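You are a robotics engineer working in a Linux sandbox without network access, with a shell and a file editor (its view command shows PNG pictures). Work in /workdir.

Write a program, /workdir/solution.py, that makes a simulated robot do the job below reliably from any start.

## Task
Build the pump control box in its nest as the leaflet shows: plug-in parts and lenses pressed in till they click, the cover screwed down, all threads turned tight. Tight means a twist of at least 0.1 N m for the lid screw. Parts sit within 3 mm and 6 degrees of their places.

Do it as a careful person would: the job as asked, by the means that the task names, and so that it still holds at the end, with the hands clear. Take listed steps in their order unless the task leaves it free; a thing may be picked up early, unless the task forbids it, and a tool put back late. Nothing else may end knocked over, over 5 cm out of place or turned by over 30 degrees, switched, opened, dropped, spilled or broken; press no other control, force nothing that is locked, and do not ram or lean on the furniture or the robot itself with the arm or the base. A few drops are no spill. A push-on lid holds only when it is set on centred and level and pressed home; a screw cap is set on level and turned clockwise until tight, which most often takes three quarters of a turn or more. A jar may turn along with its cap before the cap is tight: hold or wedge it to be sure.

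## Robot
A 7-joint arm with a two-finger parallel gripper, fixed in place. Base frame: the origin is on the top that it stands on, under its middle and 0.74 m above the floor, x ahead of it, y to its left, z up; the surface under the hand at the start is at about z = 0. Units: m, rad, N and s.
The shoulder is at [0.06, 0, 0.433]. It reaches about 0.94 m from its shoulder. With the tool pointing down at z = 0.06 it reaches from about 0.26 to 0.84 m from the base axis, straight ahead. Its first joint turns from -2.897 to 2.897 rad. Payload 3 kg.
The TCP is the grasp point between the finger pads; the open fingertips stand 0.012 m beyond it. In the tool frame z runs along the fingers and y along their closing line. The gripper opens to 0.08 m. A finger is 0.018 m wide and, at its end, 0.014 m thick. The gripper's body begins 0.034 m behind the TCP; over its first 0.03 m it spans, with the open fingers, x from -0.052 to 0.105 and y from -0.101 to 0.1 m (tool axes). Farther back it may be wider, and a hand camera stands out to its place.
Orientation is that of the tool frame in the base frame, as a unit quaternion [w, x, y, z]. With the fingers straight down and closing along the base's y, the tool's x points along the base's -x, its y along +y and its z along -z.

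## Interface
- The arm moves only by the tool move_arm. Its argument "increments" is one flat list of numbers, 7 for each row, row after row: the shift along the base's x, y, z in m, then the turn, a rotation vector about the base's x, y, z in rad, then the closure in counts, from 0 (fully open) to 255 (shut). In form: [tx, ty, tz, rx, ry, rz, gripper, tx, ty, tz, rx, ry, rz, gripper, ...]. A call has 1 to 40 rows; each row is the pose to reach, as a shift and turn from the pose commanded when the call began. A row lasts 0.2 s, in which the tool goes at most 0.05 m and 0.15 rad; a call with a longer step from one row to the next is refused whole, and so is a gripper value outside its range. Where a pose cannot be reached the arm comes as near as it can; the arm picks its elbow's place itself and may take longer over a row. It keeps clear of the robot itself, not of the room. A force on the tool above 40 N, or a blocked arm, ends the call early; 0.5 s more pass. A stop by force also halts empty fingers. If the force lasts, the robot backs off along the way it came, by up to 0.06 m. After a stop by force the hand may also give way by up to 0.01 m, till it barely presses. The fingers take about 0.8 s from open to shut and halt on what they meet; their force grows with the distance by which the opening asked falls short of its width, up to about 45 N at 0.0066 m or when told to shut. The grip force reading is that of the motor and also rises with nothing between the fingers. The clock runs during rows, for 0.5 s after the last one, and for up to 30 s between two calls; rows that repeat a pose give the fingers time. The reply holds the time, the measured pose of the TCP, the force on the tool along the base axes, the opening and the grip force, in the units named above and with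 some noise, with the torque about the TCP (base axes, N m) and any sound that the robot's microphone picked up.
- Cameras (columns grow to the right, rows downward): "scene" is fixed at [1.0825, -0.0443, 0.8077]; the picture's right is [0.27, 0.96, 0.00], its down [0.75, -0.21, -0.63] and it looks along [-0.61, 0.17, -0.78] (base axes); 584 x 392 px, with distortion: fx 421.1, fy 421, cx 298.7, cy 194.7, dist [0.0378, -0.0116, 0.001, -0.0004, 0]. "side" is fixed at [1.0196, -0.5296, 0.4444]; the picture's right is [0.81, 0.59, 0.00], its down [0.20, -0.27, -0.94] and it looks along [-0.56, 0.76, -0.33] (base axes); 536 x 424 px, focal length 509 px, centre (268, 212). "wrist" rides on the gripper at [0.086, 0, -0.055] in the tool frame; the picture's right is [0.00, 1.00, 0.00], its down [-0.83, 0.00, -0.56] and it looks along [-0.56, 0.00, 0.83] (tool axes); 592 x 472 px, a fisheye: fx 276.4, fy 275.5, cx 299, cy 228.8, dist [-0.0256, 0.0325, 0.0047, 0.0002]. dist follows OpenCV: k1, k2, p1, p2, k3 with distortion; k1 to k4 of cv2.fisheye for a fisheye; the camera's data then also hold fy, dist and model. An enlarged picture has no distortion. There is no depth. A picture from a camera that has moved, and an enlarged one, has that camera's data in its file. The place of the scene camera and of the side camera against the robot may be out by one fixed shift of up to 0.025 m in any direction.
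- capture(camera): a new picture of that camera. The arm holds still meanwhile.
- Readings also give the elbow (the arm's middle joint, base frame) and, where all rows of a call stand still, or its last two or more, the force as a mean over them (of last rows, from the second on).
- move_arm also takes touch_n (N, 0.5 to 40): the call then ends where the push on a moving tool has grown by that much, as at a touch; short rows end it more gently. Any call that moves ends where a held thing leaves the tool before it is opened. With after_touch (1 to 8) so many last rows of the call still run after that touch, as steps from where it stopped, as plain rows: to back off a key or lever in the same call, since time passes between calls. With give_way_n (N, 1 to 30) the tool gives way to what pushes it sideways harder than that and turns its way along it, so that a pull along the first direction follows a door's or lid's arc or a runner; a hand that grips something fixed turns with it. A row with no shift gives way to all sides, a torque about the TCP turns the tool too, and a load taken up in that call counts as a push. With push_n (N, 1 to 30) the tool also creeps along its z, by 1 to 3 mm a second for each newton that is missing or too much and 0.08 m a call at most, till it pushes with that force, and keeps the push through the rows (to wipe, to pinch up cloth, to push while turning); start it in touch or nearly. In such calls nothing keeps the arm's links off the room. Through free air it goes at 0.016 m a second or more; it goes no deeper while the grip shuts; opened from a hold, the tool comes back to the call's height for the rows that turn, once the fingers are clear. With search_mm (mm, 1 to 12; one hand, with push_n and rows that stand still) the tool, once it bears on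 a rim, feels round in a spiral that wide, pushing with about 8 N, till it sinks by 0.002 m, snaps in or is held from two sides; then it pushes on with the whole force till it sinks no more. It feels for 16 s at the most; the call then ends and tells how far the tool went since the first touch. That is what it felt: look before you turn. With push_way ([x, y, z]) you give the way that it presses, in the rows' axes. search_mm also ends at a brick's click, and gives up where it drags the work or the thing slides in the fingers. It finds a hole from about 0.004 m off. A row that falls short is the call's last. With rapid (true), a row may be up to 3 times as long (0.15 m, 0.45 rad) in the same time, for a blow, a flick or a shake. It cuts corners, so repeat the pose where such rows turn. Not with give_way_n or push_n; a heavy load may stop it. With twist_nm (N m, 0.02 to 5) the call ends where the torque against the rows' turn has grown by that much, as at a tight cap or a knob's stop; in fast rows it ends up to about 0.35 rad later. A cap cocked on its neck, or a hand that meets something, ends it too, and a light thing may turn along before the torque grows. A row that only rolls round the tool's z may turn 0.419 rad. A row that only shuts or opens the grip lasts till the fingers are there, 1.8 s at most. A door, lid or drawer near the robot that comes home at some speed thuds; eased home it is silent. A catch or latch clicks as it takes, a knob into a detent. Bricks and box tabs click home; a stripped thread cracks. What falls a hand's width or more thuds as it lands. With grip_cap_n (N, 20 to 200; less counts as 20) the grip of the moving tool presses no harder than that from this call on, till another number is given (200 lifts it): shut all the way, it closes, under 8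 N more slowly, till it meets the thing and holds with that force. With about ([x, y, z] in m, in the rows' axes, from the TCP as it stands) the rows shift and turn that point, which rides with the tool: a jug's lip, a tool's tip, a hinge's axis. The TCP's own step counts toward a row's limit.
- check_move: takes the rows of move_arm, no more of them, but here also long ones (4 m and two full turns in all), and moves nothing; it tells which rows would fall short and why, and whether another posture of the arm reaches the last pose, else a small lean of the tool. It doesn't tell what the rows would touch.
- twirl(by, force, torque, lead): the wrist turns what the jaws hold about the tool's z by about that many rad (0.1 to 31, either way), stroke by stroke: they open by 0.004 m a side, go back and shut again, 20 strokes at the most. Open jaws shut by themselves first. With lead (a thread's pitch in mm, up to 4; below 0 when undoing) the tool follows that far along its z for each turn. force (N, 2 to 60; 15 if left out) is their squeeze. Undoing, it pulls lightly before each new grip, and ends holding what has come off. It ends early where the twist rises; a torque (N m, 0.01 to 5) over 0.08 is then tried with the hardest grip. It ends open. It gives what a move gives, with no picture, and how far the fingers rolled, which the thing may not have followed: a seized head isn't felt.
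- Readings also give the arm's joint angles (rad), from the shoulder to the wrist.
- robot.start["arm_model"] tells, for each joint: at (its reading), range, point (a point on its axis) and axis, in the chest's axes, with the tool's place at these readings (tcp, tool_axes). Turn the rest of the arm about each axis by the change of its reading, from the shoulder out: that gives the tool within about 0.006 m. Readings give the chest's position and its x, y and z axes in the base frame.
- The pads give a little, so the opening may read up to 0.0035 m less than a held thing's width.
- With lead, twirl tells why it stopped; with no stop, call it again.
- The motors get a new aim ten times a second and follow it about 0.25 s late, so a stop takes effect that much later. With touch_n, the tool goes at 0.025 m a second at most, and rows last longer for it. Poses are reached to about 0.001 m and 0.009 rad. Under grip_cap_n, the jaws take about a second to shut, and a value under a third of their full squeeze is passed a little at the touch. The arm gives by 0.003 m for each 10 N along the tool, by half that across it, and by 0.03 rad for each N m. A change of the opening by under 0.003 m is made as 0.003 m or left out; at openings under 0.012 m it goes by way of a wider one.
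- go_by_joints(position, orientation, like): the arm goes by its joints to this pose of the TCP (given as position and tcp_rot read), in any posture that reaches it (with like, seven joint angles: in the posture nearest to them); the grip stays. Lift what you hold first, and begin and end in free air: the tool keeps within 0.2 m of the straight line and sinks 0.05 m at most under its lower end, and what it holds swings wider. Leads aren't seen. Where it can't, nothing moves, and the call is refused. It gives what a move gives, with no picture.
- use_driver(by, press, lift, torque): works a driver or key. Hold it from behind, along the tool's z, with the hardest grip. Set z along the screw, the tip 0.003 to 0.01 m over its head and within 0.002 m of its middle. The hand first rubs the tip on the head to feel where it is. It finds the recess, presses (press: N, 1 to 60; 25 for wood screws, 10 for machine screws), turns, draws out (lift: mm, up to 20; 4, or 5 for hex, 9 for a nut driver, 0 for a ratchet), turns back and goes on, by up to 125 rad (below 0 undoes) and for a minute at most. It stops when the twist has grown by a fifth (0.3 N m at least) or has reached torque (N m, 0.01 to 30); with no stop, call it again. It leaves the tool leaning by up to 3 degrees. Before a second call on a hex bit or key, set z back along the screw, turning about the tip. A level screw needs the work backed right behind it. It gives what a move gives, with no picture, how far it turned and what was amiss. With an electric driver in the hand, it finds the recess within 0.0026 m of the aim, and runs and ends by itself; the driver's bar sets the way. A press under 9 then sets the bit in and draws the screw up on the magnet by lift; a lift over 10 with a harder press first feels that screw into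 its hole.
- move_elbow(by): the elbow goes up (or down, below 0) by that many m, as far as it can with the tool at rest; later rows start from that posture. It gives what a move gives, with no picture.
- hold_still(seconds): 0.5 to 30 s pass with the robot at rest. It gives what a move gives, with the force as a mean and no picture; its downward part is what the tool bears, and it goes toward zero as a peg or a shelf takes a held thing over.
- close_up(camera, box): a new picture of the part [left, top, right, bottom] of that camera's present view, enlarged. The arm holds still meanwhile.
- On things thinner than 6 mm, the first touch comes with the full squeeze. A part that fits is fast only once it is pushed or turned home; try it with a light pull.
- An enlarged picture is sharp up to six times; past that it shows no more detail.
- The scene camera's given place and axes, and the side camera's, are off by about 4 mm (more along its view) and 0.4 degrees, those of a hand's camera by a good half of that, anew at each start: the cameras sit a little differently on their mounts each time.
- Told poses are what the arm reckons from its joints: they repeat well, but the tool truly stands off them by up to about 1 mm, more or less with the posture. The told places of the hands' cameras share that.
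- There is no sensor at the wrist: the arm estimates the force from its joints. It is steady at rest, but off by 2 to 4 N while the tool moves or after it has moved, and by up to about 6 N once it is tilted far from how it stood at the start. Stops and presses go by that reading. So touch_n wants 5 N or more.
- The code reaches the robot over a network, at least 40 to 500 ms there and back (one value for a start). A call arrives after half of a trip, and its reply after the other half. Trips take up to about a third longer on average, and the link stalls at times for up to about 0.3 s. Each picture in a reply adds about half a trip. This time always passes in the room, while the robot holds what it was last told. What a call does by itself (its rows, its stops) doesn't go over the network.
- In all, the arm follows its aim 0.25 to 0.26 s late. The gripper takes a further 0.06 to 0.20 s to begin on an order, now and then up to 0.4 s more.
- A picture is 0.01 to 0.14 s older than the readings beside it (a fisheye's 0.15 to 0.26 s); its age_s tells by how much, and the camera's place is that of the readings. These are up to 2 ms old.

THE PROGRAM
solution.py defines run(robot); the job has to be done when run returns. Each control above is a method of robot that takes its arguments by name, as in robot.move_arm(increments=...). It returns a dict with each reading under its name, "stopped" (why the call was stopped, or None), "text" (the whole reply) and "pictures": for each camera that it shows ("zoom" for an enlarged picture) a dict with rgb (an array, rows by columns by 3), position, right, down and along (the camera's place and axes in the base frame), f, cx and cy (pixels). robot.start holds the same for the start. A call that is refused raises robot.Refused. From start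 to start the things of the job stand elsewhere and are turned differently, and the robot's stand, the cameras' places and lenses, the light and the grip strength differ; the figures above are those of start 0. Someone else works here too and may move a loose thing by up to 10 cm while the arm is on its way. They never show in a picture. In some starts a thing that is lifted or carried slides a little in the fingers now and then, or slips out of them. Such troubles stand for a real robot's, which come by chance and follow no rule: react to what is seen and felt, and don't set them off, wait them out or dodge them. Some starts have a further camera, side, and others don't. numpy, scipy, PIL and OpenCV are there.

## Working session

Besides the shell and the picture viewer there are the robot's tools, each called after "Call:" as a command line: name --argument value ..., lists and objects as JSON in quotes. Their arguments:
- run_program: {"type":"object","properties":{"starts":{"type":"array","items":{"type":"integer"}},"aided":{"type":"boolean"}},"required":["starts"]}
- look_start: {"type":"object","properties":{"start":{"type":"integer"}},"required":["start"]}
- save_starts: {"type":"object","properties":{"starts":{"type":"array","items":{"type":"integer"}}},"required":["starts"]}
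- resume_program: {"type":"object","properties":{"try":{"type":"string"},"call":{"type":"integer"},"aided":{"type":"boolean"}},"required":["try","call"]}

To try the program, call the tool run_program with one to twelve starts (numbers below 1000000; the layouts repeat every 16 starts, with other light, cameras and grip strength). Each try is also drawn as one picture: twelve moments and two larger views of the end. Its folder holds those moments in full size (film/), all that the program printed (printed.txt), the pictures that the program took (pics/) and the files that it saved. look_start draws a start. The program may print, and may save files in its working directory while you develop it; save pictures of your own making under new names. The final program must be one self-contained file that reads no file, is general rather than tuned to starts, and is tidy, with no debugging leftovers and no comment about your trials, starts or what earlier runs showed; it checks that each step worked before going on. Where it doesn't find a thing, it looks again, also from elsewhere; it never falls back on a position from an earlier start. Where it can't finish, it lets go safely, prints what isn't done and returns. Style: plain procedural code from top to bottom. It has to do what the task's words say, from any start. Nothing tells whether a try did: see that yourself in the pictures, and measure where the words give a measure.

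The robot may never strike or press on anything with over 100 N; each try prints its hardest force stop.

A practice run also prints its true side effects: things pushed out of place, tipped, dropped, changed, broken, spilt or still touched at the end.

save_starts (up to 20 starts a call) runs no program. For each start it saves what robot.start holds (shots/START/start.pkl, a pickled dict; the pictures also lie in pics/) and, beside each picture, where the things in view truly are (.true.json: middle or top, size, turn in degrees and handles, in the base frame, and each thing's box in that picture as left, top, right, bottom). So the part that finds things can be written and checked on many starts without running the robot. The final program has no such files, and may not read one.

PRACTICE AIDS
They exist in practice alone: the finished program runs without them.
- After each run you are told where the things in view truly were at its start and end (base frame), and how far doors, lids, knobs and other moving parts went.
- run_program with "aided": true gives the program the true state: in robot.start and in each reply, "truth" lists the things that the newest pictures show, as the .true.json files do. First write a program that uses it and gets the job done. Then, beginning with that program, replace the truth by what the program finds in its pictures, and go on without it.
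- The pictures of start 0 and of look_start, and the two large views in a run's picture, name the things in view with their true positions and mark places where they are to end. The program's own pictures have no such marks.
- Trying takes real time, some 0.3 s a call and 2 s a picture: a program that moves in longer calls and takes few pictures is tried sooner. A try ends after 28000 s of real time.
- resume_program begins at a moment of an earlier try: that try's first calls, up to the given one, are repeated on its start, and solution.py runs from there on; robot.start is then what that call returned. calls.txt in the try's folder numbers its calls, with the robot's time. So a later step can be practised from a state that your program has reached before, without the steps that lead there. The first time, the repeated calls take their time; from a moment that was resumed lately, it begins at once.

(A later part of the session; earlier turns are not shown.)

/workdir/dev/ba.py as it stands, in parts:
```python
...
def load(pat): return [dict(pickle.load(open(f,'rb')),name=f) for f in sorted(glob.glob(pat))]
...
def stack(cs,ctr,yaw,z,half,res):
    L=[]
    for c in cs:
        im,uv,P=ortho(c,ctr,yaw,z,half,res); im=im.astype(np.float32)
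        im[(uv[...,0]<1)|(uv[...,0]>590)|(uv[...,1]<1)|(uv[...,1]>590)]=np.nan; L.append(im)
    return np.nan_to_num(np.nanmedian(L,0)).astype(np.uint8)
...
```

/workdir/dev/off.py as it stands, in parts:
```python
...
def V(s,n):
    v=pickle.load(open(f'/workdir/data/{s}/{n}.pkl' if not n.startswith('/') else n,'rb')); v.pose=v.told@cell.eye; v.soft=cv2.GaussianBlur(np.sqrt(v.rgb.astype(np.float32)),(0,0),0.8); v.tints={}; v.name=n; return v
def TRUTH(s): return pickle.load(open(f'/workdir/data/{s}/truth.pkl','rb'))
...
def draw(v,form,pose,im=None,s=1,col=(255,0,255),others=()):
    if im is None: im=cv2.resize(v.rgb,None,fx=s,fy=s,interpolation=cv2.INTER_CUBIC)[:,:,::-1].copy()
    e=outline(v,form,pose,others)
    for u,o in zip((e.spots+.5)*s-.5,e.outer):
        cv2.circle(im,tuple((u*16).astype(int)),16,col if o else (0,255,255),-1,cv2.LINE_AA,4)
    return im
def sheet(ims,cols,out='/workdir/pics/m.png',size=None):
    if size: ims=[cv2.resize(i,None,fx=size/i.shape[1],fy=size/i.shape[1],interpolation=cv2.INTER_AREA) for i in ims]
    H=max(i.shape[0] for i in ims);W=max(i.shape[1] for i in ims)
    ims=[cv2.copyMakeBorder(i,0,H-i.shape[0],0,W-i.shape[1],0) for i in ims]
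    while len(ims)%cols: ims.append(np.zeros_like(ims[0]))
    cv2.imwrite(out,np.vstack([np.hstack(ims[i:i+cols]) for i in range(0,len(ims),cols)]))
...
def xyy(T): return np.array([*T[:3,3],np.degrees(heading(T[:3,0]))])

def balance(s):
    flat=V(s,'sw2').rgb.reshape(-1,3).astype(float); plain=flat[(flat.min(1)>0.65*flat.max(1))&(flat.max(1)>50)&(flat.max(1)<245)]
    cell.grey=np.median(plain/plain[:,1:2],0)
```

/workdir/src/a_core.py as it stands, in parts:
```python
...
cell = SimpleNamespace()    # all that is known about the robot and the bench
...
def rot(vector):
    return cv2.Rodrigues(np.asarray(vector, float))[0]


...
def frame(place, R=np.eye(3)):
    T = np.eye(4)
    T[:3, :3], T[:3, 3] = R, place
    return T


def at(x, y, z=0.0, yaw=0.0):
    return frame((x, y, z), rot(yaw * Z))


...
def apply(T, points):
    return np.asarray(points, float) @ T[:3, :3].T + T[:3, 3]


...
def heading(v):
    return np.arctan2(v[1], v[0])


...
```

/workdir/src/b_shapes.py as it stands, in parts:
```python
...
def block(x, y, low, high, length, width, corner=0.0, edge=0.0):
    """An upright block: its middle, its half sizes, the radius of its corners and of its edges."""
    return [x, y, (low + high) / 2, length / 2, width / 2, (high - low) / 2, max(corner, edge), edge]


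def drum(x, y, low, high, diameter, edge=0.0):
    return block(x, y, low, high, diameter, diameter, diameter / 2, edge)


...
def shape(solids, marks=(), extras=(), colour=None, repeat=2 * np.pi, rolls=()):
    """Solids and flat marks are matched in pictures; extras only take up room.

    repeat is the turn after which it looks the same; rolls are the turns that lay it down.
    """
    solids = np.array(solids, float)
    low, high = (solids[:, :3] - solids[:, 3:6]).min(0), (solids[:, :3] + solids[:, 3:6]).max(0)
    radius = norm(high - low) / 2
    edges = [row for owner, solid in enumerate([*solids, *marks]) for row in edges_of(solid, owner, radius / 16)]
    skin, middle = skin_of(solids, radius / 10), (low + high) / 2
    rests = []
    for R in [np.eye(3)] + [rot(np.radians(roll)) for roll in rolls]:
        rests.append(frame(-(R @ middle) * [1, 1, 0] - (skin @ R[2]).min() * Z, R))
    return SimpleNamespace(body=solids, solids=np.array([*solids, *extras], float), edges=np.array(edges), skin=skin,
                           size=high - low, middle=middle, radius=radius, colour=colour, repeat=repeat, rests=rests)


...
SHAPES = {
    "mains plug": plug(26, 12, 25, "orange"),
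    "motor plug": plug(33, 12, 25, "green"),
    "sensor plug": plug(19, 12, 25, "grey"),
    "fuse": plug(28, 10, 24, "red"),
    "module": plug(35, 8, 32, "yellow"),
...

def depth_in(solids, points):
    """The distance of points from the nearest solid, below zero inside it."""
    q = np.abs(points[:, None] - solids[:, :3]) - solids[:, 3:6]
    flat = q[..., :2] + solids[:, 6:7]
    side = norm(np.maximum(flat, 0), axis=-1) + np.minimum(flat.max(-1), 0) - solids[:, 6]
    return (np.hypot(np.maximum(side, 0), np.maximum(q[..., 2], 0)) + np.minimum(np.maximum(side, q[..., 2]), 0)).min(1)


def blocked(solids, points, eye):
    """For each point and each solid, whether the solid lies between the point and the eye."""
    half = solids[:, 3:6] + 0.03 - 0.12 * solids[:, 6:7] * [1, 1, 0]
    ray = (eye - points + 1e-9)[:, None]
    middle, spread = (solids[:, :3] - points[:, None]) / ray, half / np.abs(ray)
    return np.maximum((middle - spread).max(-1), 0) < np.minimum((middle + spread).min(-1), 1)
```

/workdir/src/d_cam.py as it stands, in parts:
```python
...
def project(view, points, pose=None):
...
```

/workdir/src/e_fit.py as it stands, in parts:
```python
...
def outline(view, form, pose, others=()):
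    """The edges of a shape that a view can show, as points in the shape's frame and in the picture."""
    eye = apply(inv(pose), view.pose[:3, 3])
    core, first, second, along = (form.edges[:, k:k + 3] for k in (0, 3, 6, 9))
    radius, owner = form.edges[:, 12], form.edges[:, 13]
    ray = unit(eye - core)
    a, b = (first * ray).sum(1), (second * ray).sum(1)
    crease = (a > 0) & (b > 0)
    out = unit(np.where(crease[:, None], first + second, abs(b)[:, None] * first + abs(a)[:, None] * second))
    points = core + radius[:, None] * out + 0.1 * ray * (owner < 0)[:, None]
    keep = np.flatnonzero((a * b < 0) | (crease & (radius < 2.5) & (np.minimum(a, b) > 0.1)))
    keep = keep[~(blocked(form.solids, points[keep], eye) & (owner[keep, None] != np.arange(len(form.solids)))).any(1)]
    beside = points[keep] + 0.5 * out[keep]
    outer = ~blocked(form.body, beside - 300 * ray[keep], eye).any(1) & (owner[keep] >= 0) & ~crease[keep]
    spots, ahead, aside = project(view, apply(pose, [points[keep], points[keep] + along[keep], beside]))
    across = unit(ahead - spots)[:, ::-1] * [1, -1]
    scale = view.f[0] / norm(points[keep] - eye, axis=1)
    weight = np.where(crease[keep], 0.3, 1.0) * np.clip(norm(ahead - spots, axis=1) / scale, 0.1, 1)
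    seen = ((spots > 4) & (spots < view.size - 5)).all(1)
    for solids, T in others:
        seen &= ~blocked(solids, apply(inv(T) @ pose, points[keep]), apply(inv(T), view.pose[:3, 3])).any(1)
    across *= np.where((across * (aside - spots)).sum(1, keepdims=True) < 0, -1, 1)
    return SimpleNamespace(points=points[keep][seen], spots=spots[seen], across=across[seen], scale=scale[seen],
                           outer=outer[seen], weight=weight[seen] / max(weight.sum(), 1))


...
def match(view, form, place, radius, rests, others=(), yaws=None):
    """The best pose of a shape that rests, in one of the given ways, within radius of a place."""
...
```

View /workdir/pics/m.png

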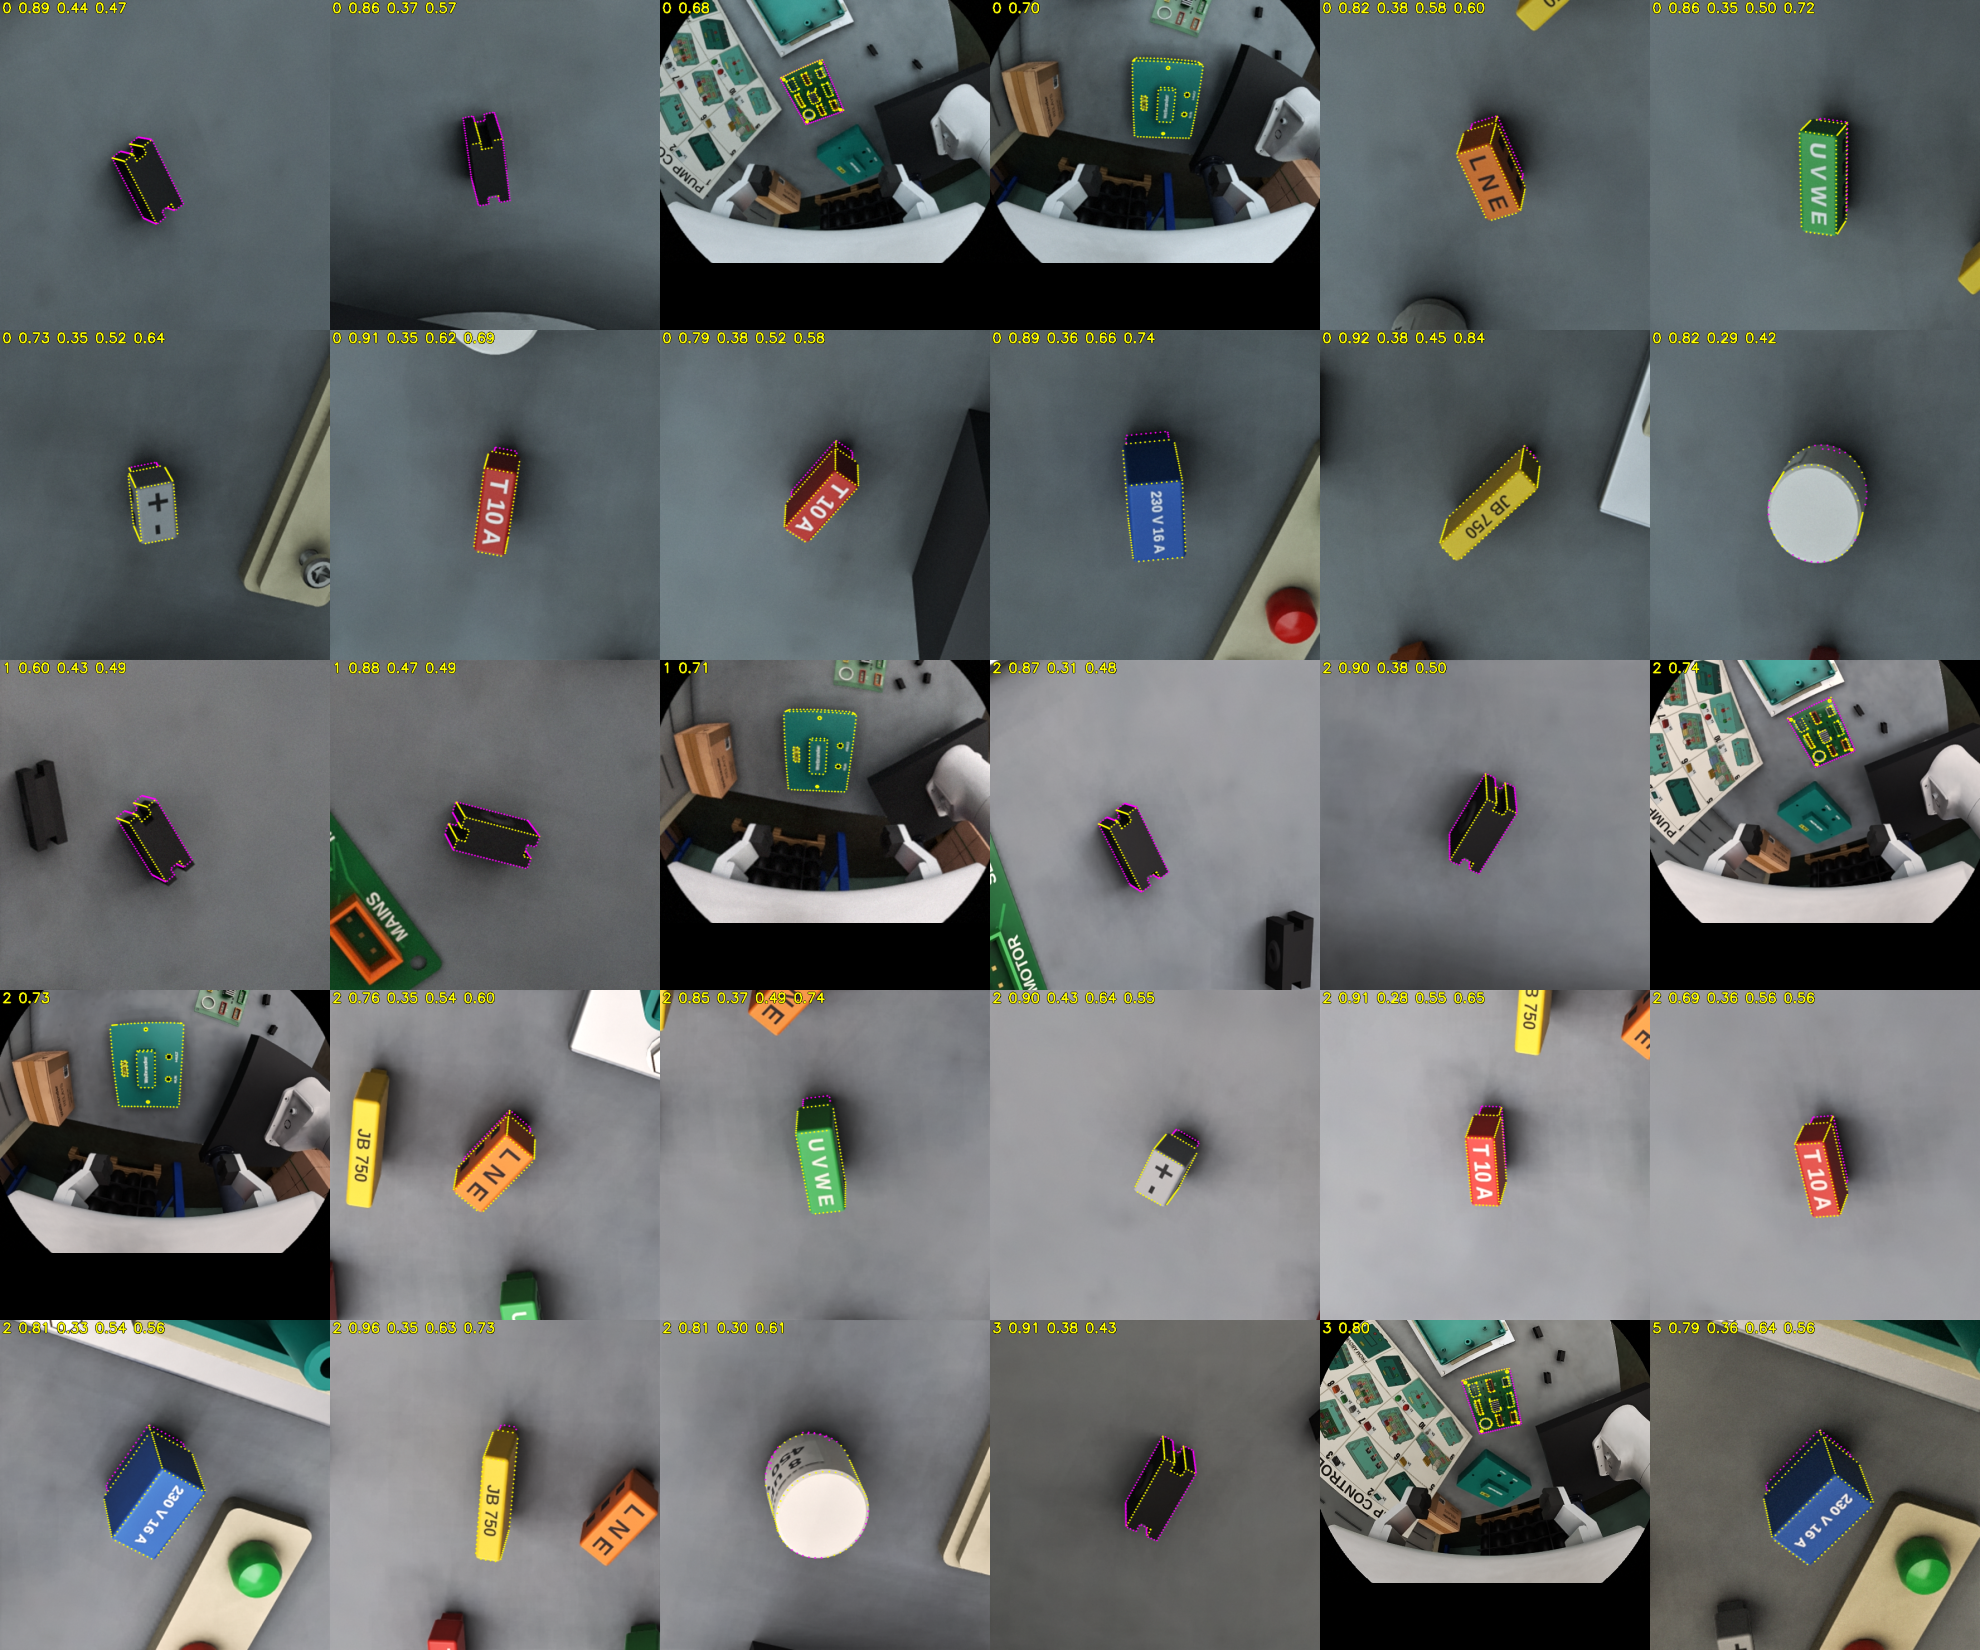

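```bash
cd /workdir && python3 - <<'E'
s=open('src/e_fit.py').read()
s=s.replace("""    keep = keep[~(blocked(form.solids, points[keep], eye) & (owner[keep, None] != np.arange(len(form.solids)))).any(1)]
    beside = points[keep] + 0.5 * out[keep]
    outer = ~blocked(form.body, beside - 300 * ray[keep], eye).any(1) & (owner[keep] >= 0) & ~crease[keep]
""","""    rest = owner[:, None] != np.arange(len(form.solids))
    keep = keep[~(blocked(form.solids, points[keep], eye) & rest[keep]).any(1)]
    beside = points[keep] + 0.5 * out[keep]
    backed = (blocked(form.solids, beside - 300 * ray[keep], eye) & rest[keep])[:, :form.matched].any(1)
    outer = ~backed & (owner[keep] >= 0) & ~crease[keep]
""")
open('src/e_fit.py','w').write(s)
s=open('src/b_shapes.py').read()
s=s.replace("body=solids,","matched=len(solids),")
open('src/b_shapes.py','w').write(s)
E
cat >> dev/off.py <<'E'
def ortho(v,F,x0,x1,y0,y1,res,step=10):
    a,b=np.meshgrid(np.arange(x0,x1,res),np.arange(y1,y0,-res)); uv=project(v,apply(F,np.stack([a,b,0*a],-1))).astype(np.float32)
    im=cv2.remap(v.rgb,uv,None,cv2.INTER_CUBIC)[:,:,::-1].copy()
    for x in range(-2000,2000,step):
        if x0<x<x1:
            cv2.putText(im,str(x),(int((x-x0)/res)-12,12),0,0.35,(0,255,255),1) if x%(2*step)==0 else 0
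            for y in range(-2000,2000,step):
                if y0<y<y1:
                    cv2.circle(im,(int(round((x-x0)/res)),int(round((y1-y)/res))),1,(255,0,255),-1)
                    if x-step<=x0 and y%(2*step)==0: cv2.putText(im,str(y),(0,int((y1-y)/res)+4),0,0.35,(0,255,255),1)
    return im
E
cat > dev/t3.py <<'E'
exec(open('/workdir/dev/off.py').read())
EY=pickle.load(open('/workdir/dev/eyes.pkl','rb')); ims=[]
for s in (4,11):
    cell.eye,B=EY[s]; B=TRUTH(s)[0]
    for n,z in (('st5',10),('drv6',65),('st4',65)):
        ims.append(ortho(V(s,n),B@at(0,0,z),140,500,-90,110,0.55))
sheet(ims,3)
E
python3 dev/t3.py; grep -i -h "driver\|leaflet\|holder\|strip\|nest" all_truth.txt | head; grep -l -i driver shots/*/pics/*.true.json | head -3
```

```text
(no output)
```

View /workdir/pics/m.png

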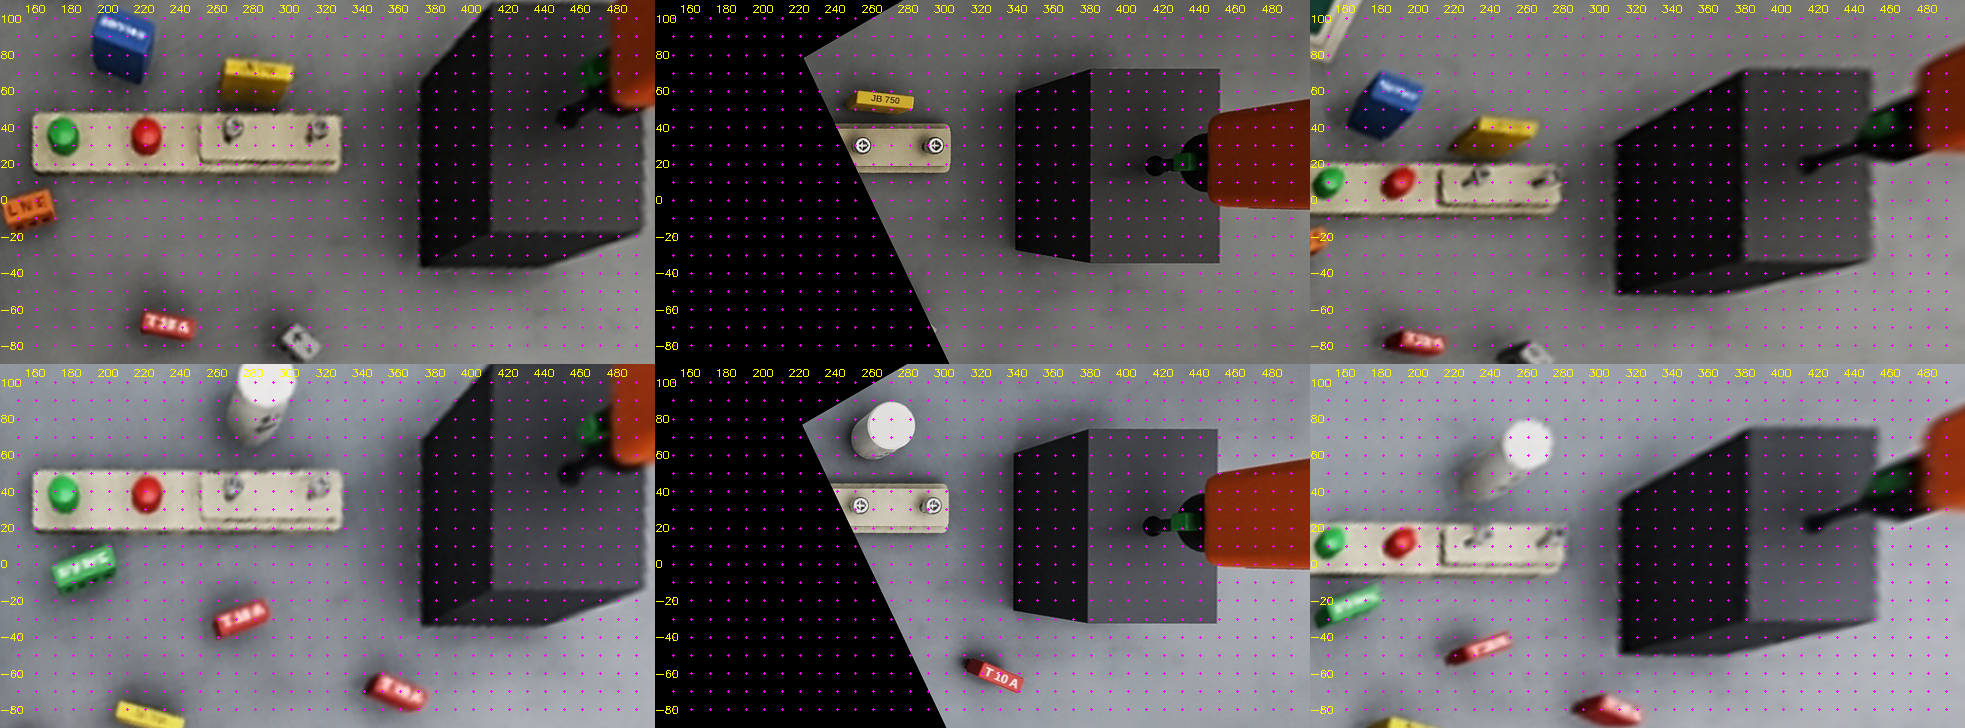

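```bash
cd /workdir && cat >> dev/off.py <<'E'
def tune(build,p,steps,cases,rounds=3,slack=(3,3,0,0,0,3),reaches=(1.5,.8,.8)):
    # cases: list of (start,[views],pose,eye)
    p=dict(p)
    def val(p,upd=False):
        f=build(**p); o=[]
        for c in cases:
            cell.eye,cell.grey=c['eye'],c['grey']; r=fit(c['views'],f,c['pose'],slack,reaches,c.get('others',())); o.append(r.support)
            if upd: c['pose']=r.pose
        return np.mean(o)
    val(p,True); best=val(p,True); print('start',round(best,4))
    for k in range(rounds):
        for n,h in steps.items():
            h=h/2**k
            for it in range(5):
                a,b=val({**p,n:p[n]-h}),val({**p,n:p[n]+h})
                if max(a,b)<=best: break
                p[n]+=h if b>a else -h; val(p,True); best=val(p)
        print(round(best,4),{n:round(v,2) for n,v in p.items()})
    return p
def case(s,names,pose):
    EY=pickle.load(open('/workdir/dev/eyes.pkl','rb')); cell.eye=EY[s][0]; balance(s)
    return dict(views=[V(s,n) for n in names],pose=pose,eye=cell.eye,grey=cell.grey,s=s)
E
cat > dev/t4.py <<'E'
exec(open('/workdir/dev/off.py').read())
ims=[]
def leaflet(L,W): return shape([block(0,0,-1,0,L,W)],colour='grey')
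S=(4,11,12,9)
cs=[]
for s in S:
    c=case(s,['st3','leaf','sw2','st4'],None); B=TRUTH(s)[0]; best=None
    for tilt in (45,50,55,60,65):
      for W in (300,330):
        rest=frame((0,0,W/2*np.sin(np.radians(tilt))),rot(np.radians(tilt)*X)); f=leaflet(420,W)
        r=match(c['views'][0],f,apply(B,[0,230,0]),90,[rest],yaws=heading(B[:3,0])+np.radians(np.arange(-30,31,3)))
        r=fit(c['views'],f,r.pose,(9,9,9,3,3,3),(20,10,6,4,3,2))
        if best is None or r.support>best.support: best=r; bf=f
    c['pose']=best.pose; cs.append(c); print(s,best.support,bf.size,xyy(inv(B)@best.pose),np.degrees(np.arccos(best.pose[2,2])))
p=tune(leaflet,dict(L=420,W=310),dict(L=6,W=6),cs,slack=(9,9,9,3,3,3),reaches=(8,4,2))
for c in cs:
    print(xyy(inv(TRUTH(c['s'])[0])@c['pose']),np.degrees(np.arccos(c['pose'][2,2])),apply(c['pose'],[0,-p['W']/2,0])[2])
    cell.eye,cell.grey=c['eye'],c['grey']
    ims+=[draw(v,leaflet(**p),c['pose']) for v in c['views']]
sheet(ims[:8],4,size=480)
E
python3 dev/t4.py
```

```text
4 0.7013037552338028 [420. 330.   1.] [ -3.35 248.69 146.1  -14.49] 60.73315168837092
11 0.4608288591404536 [420. 300.   1.] [-27.51 297.28 128.05   4.18] 55.78919074261653
12 0.8648329818585503 [420. 300.   1.] [ -0.24 235.57 136.46  -5.99] 59.94430375992447
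9 0.6456133698361783 [420. 300.   1.] [-49.51 237.38 133.73  10.53] 59.77960459514144
start 0.5701
0.6517 {'L': 420, 'W': 304.0}
0.6633 {'L': 423.0, 'W': 304.0}
0.7036 {'L': 421.5, 'W': 302.5}
[ -3.01 247.4  143.67 -14.29] 60.05370114440462 12.608570125826276
[-29.98 290.71 134.81   4.22] 58.64870246366937 5.640967953301896
[ -0.08 236.24 135.09  -5.99] 60.19220565399183 3.8532437382056344
[-48.06 231.12 135.04   8.78] 60.28172764340499 3.686736671594417
```

View /workdir/pics/m.png

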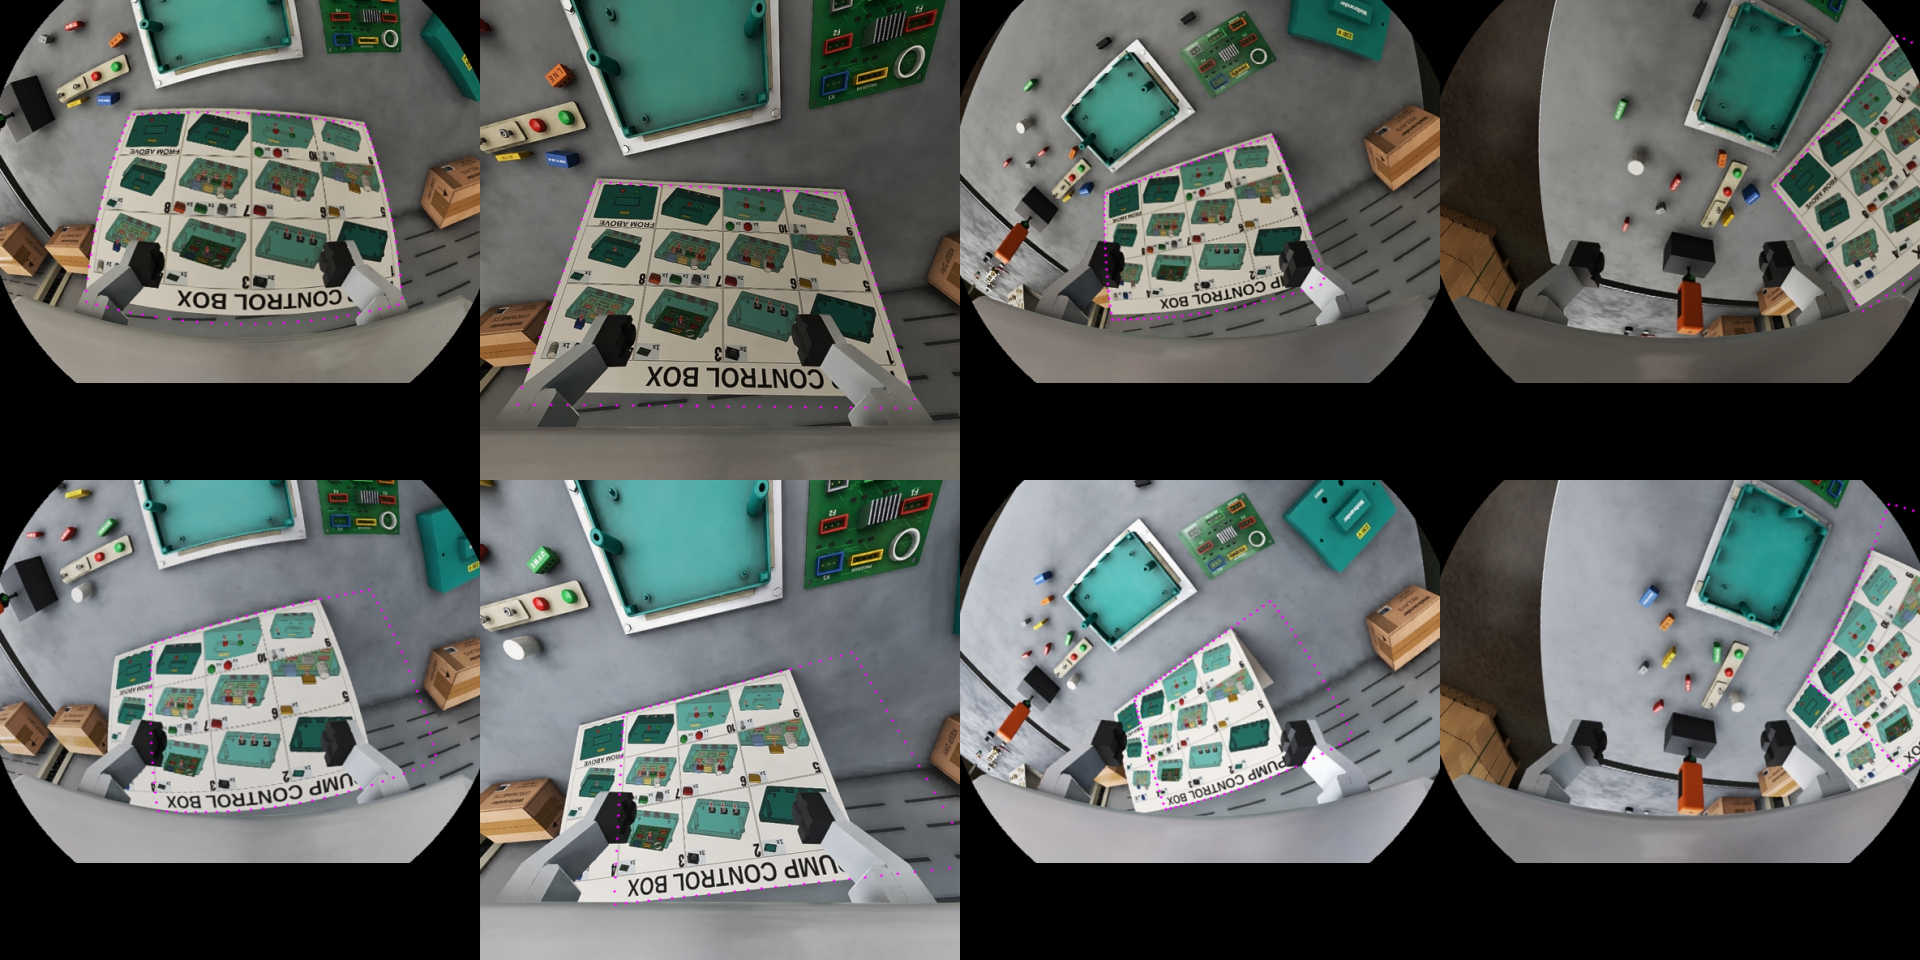

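```bash
cd /workdir && python3 - <<'E'
s=open('src/b_shapes.py').read()
s=s.replace('''

def depth_in''','''
SHAPES["strip"] = shape([block(67.5, 0, 0, 8, 167, 32, corner=4), block(112.5, 0, 8, 14, 73, 22, corner=3)], colour="grey")
SHAPES["driver"] = shape([block(0, 0, 0, 65, 70, 106)], colour="black", repeat=np.pi,
                         extras=[drum(0, 0, 65, 125, 40), block(0, 0, 110, 262, 66, 66, corner=15)])
SHAPES["leaflet"] = shape([block(0, 0, -1, 0, 422, 303)], colour="teal", extras=[block(0, 0, -30, 2, 428, 309)])
SHAPES["leaflet"].rests = [frame(135 * Z, rot(np.radians(60) * X))]
STAND = np.array([block(-62, 40, 65, 100, 418, 350), block(-15, 0, 100, 245, 230, 190, corner=90),
                  drum(60, 0, 100, 520, 150), drum(-200, 150, 0, 900, 120)])


def depth_in''')
open('src/b_shapes.py','w').write(s)
E
cat > dev/t5.py <<'E'
exec(open('/workdir/dev/off.py').read())
ims=[]
st=shape(STAND,colour='black')
for s in (0,9,1,14):
    c=case(s,['st0','st1','st2','st5','drv6','st4'],None); B=TRUTH(s)[0]
    for v in c['views'][:3]: ims.append(draw(v,st,np.eye(4)))
    v=c['views'][4 if s%2 else 3]; im=draw(v,SHAPES['strip'],B@at(175,35)); ims.append(draw(v,shape(SHAPES['driver'].solids),B@at(415,20),im))
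print(c['views'][4].centre,c['views'][4].told[:3,2],c['views'][3].told[:3,2])
sheet(ims,4,size=500)
E
python3 dev/t5.py
```

```text
[505.2 209.1] [ 0.53 -0.19 -0.83] [ 0.47 -0.31 -0.83]
```

View /workdir/pics/m.png

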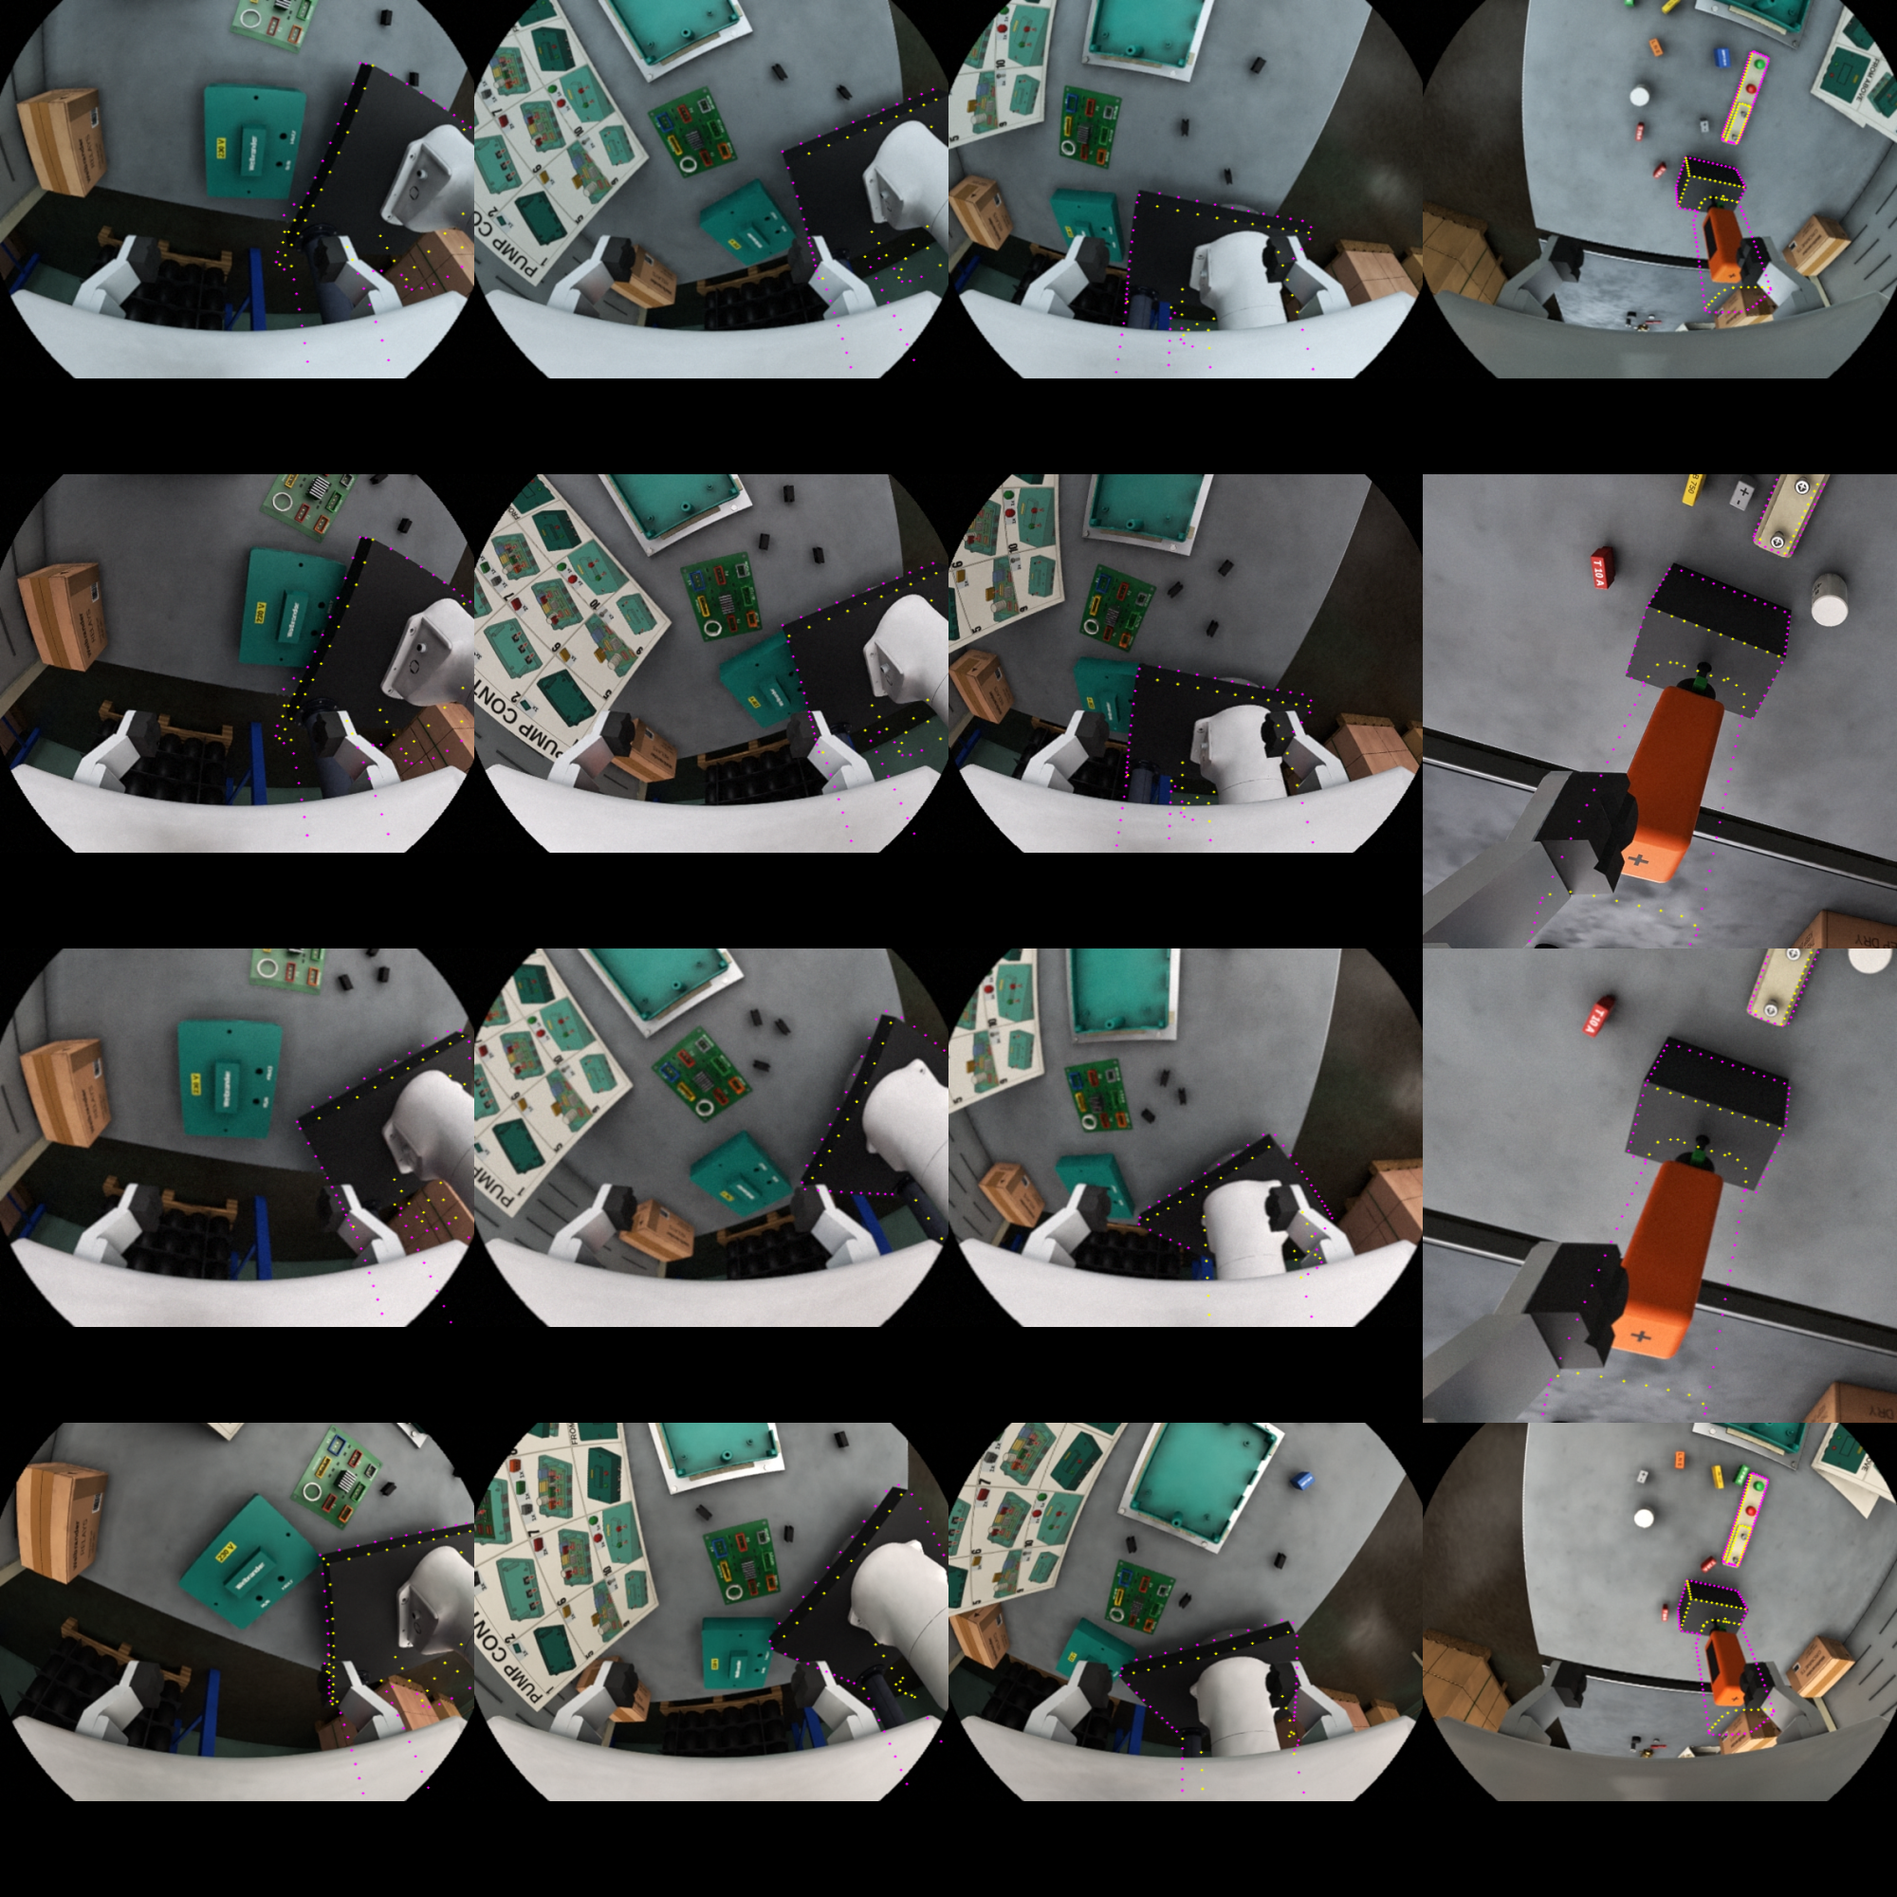

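```bash
cd /workdir && ls -t dev/e*.py | head -4; cat dev/e13.py | cut -c1-220 | head -90; grep -n "def push" -A14 dev/base.py | cut -c1-200
```

```text
dev/e13.py
dev/e12.py
dev/e11.py
dev/e10.py
def run(robot):
    init(robot); S['g']=100
    B=mm(450.2,273.1,22)
    off=pick(739.5,172.8,11,24+5,10,name='f1')
    T=B+mm(-46,-4,0)+off
    mv(T+mm(0,0,70),down(0)); mv(T+mm(0,0,25)); mv(T+mm(0,0,12),tag='above',step=0.003); settle(T+mm(0,0,12))
    zoom('ab',S['p']-mm(0,0,20),0.035)
    mv(hold=15,push_n=7,tag='push7'); zoom('in',S['p']-mm(0,0,20),0.035)
    mv(g=G(0.0135),tag='open'); zoom('op',S['p']-mm(0,0,20),0.035); mv(S['p']+mm(0,0,12),step=0.002); mv(S['p']+mm(0,0,40))
    F=B+mm(-46,-4,24); zoom('up',F,0.035)
    mv(F+mm(0,0,60),down(np.pi/2),g=255);  zoom('up2',F,0.035); mv(F+mm(0,0,23)); 
    mv(hold=15,push_n=8,tag='press8'); mv(hold=12,push_n=28,tag='press28'); mv(S['p']+mm(0,0,60)); zoom('done',F,0.035)
```

```bash
cd /workdir && cat dev/e12.py | cut -c1-240 | head -70; grep -h "push\|twirl" runs/014_start*/printed.txt | grep -v '^  *t=' | cut -c1-200 | head -30
```

```text
def run(robot):
    init(robot); S['g']=100
    BX=mm(450.3,265.1,0)
    for k,(x,hx) in enumerate([(624.5,-26),(669.5,26)]):
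        off=pick(x,299.8,0,23.5,17,zup=130,name=f'lens{k}')
        zoom(f'lh{k}',S['p']-mm(0,0,8),0.02)
        T=BX+mm(hx,-48,70)+off
        mv(T+mm(0,0,20)); mv(T+mm(0,0,3),tag='above'); settle(T+mm(0,0,3)); zoom(f'lab{k}',S['p']-mm(0,0,15),0.025)
        mv(hold=15,push_n=6,tag='push'); zoom(f'lin{k}',S['p']-mm(0,0,15),0.025)
        if k==0: mv(hold=10,push_n=28,tag='push28')
        mv(g=G(0.024),tag='open'); mv(S['p']+mm(0,0,40)); mv(hold=1,g=255)
        mv(BX+mm(hx,-48,112)); mv(hold=15,push_n=8,tag='press8'); mv(hold=10,push_n=28,tag='press28'); mv(S['p']+mm(0,0,60))
        zoom(f'ldone{k}',BX+mm(hx,-48,80),0.02)
push     t=213 p [424.5 217.6  90.2] dp [ 0.3  0.4 -8.8] dr [-2. -4.  1.] F [0.0, 0.7, 3.1] T [-0.11, -0.11, 0.08] gap 0.0156 38.5   {'mean force': [-0.73, 0.37, 4.68], 'stops so far': '1, the hardest
push28   t=216 p [424.5 217.5  88.6] dp [ 0.  -0.1 -1.6] dr [-2. -4.  1.] F [-6.9, -3.3, 27.8] T [-0.21, -0.09, 0.06] gap 0.0156 39.1   {'mean force': [-6.63, -3.02, 26.19], 'heard': 'snap', 'stops so
push     t=240 p [476.8 218.   89.2] dp [ 0.2  0.5 -7.2] dr [ 0.  1. -1.] F [-0.7, 0.6, 4.8] T [-0.12, 0.08, 0.14] gap 0.0157 38.8   {'mean force': [-0.81, 0.48, 3.87], 'stops so far': '1, the hardest
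```

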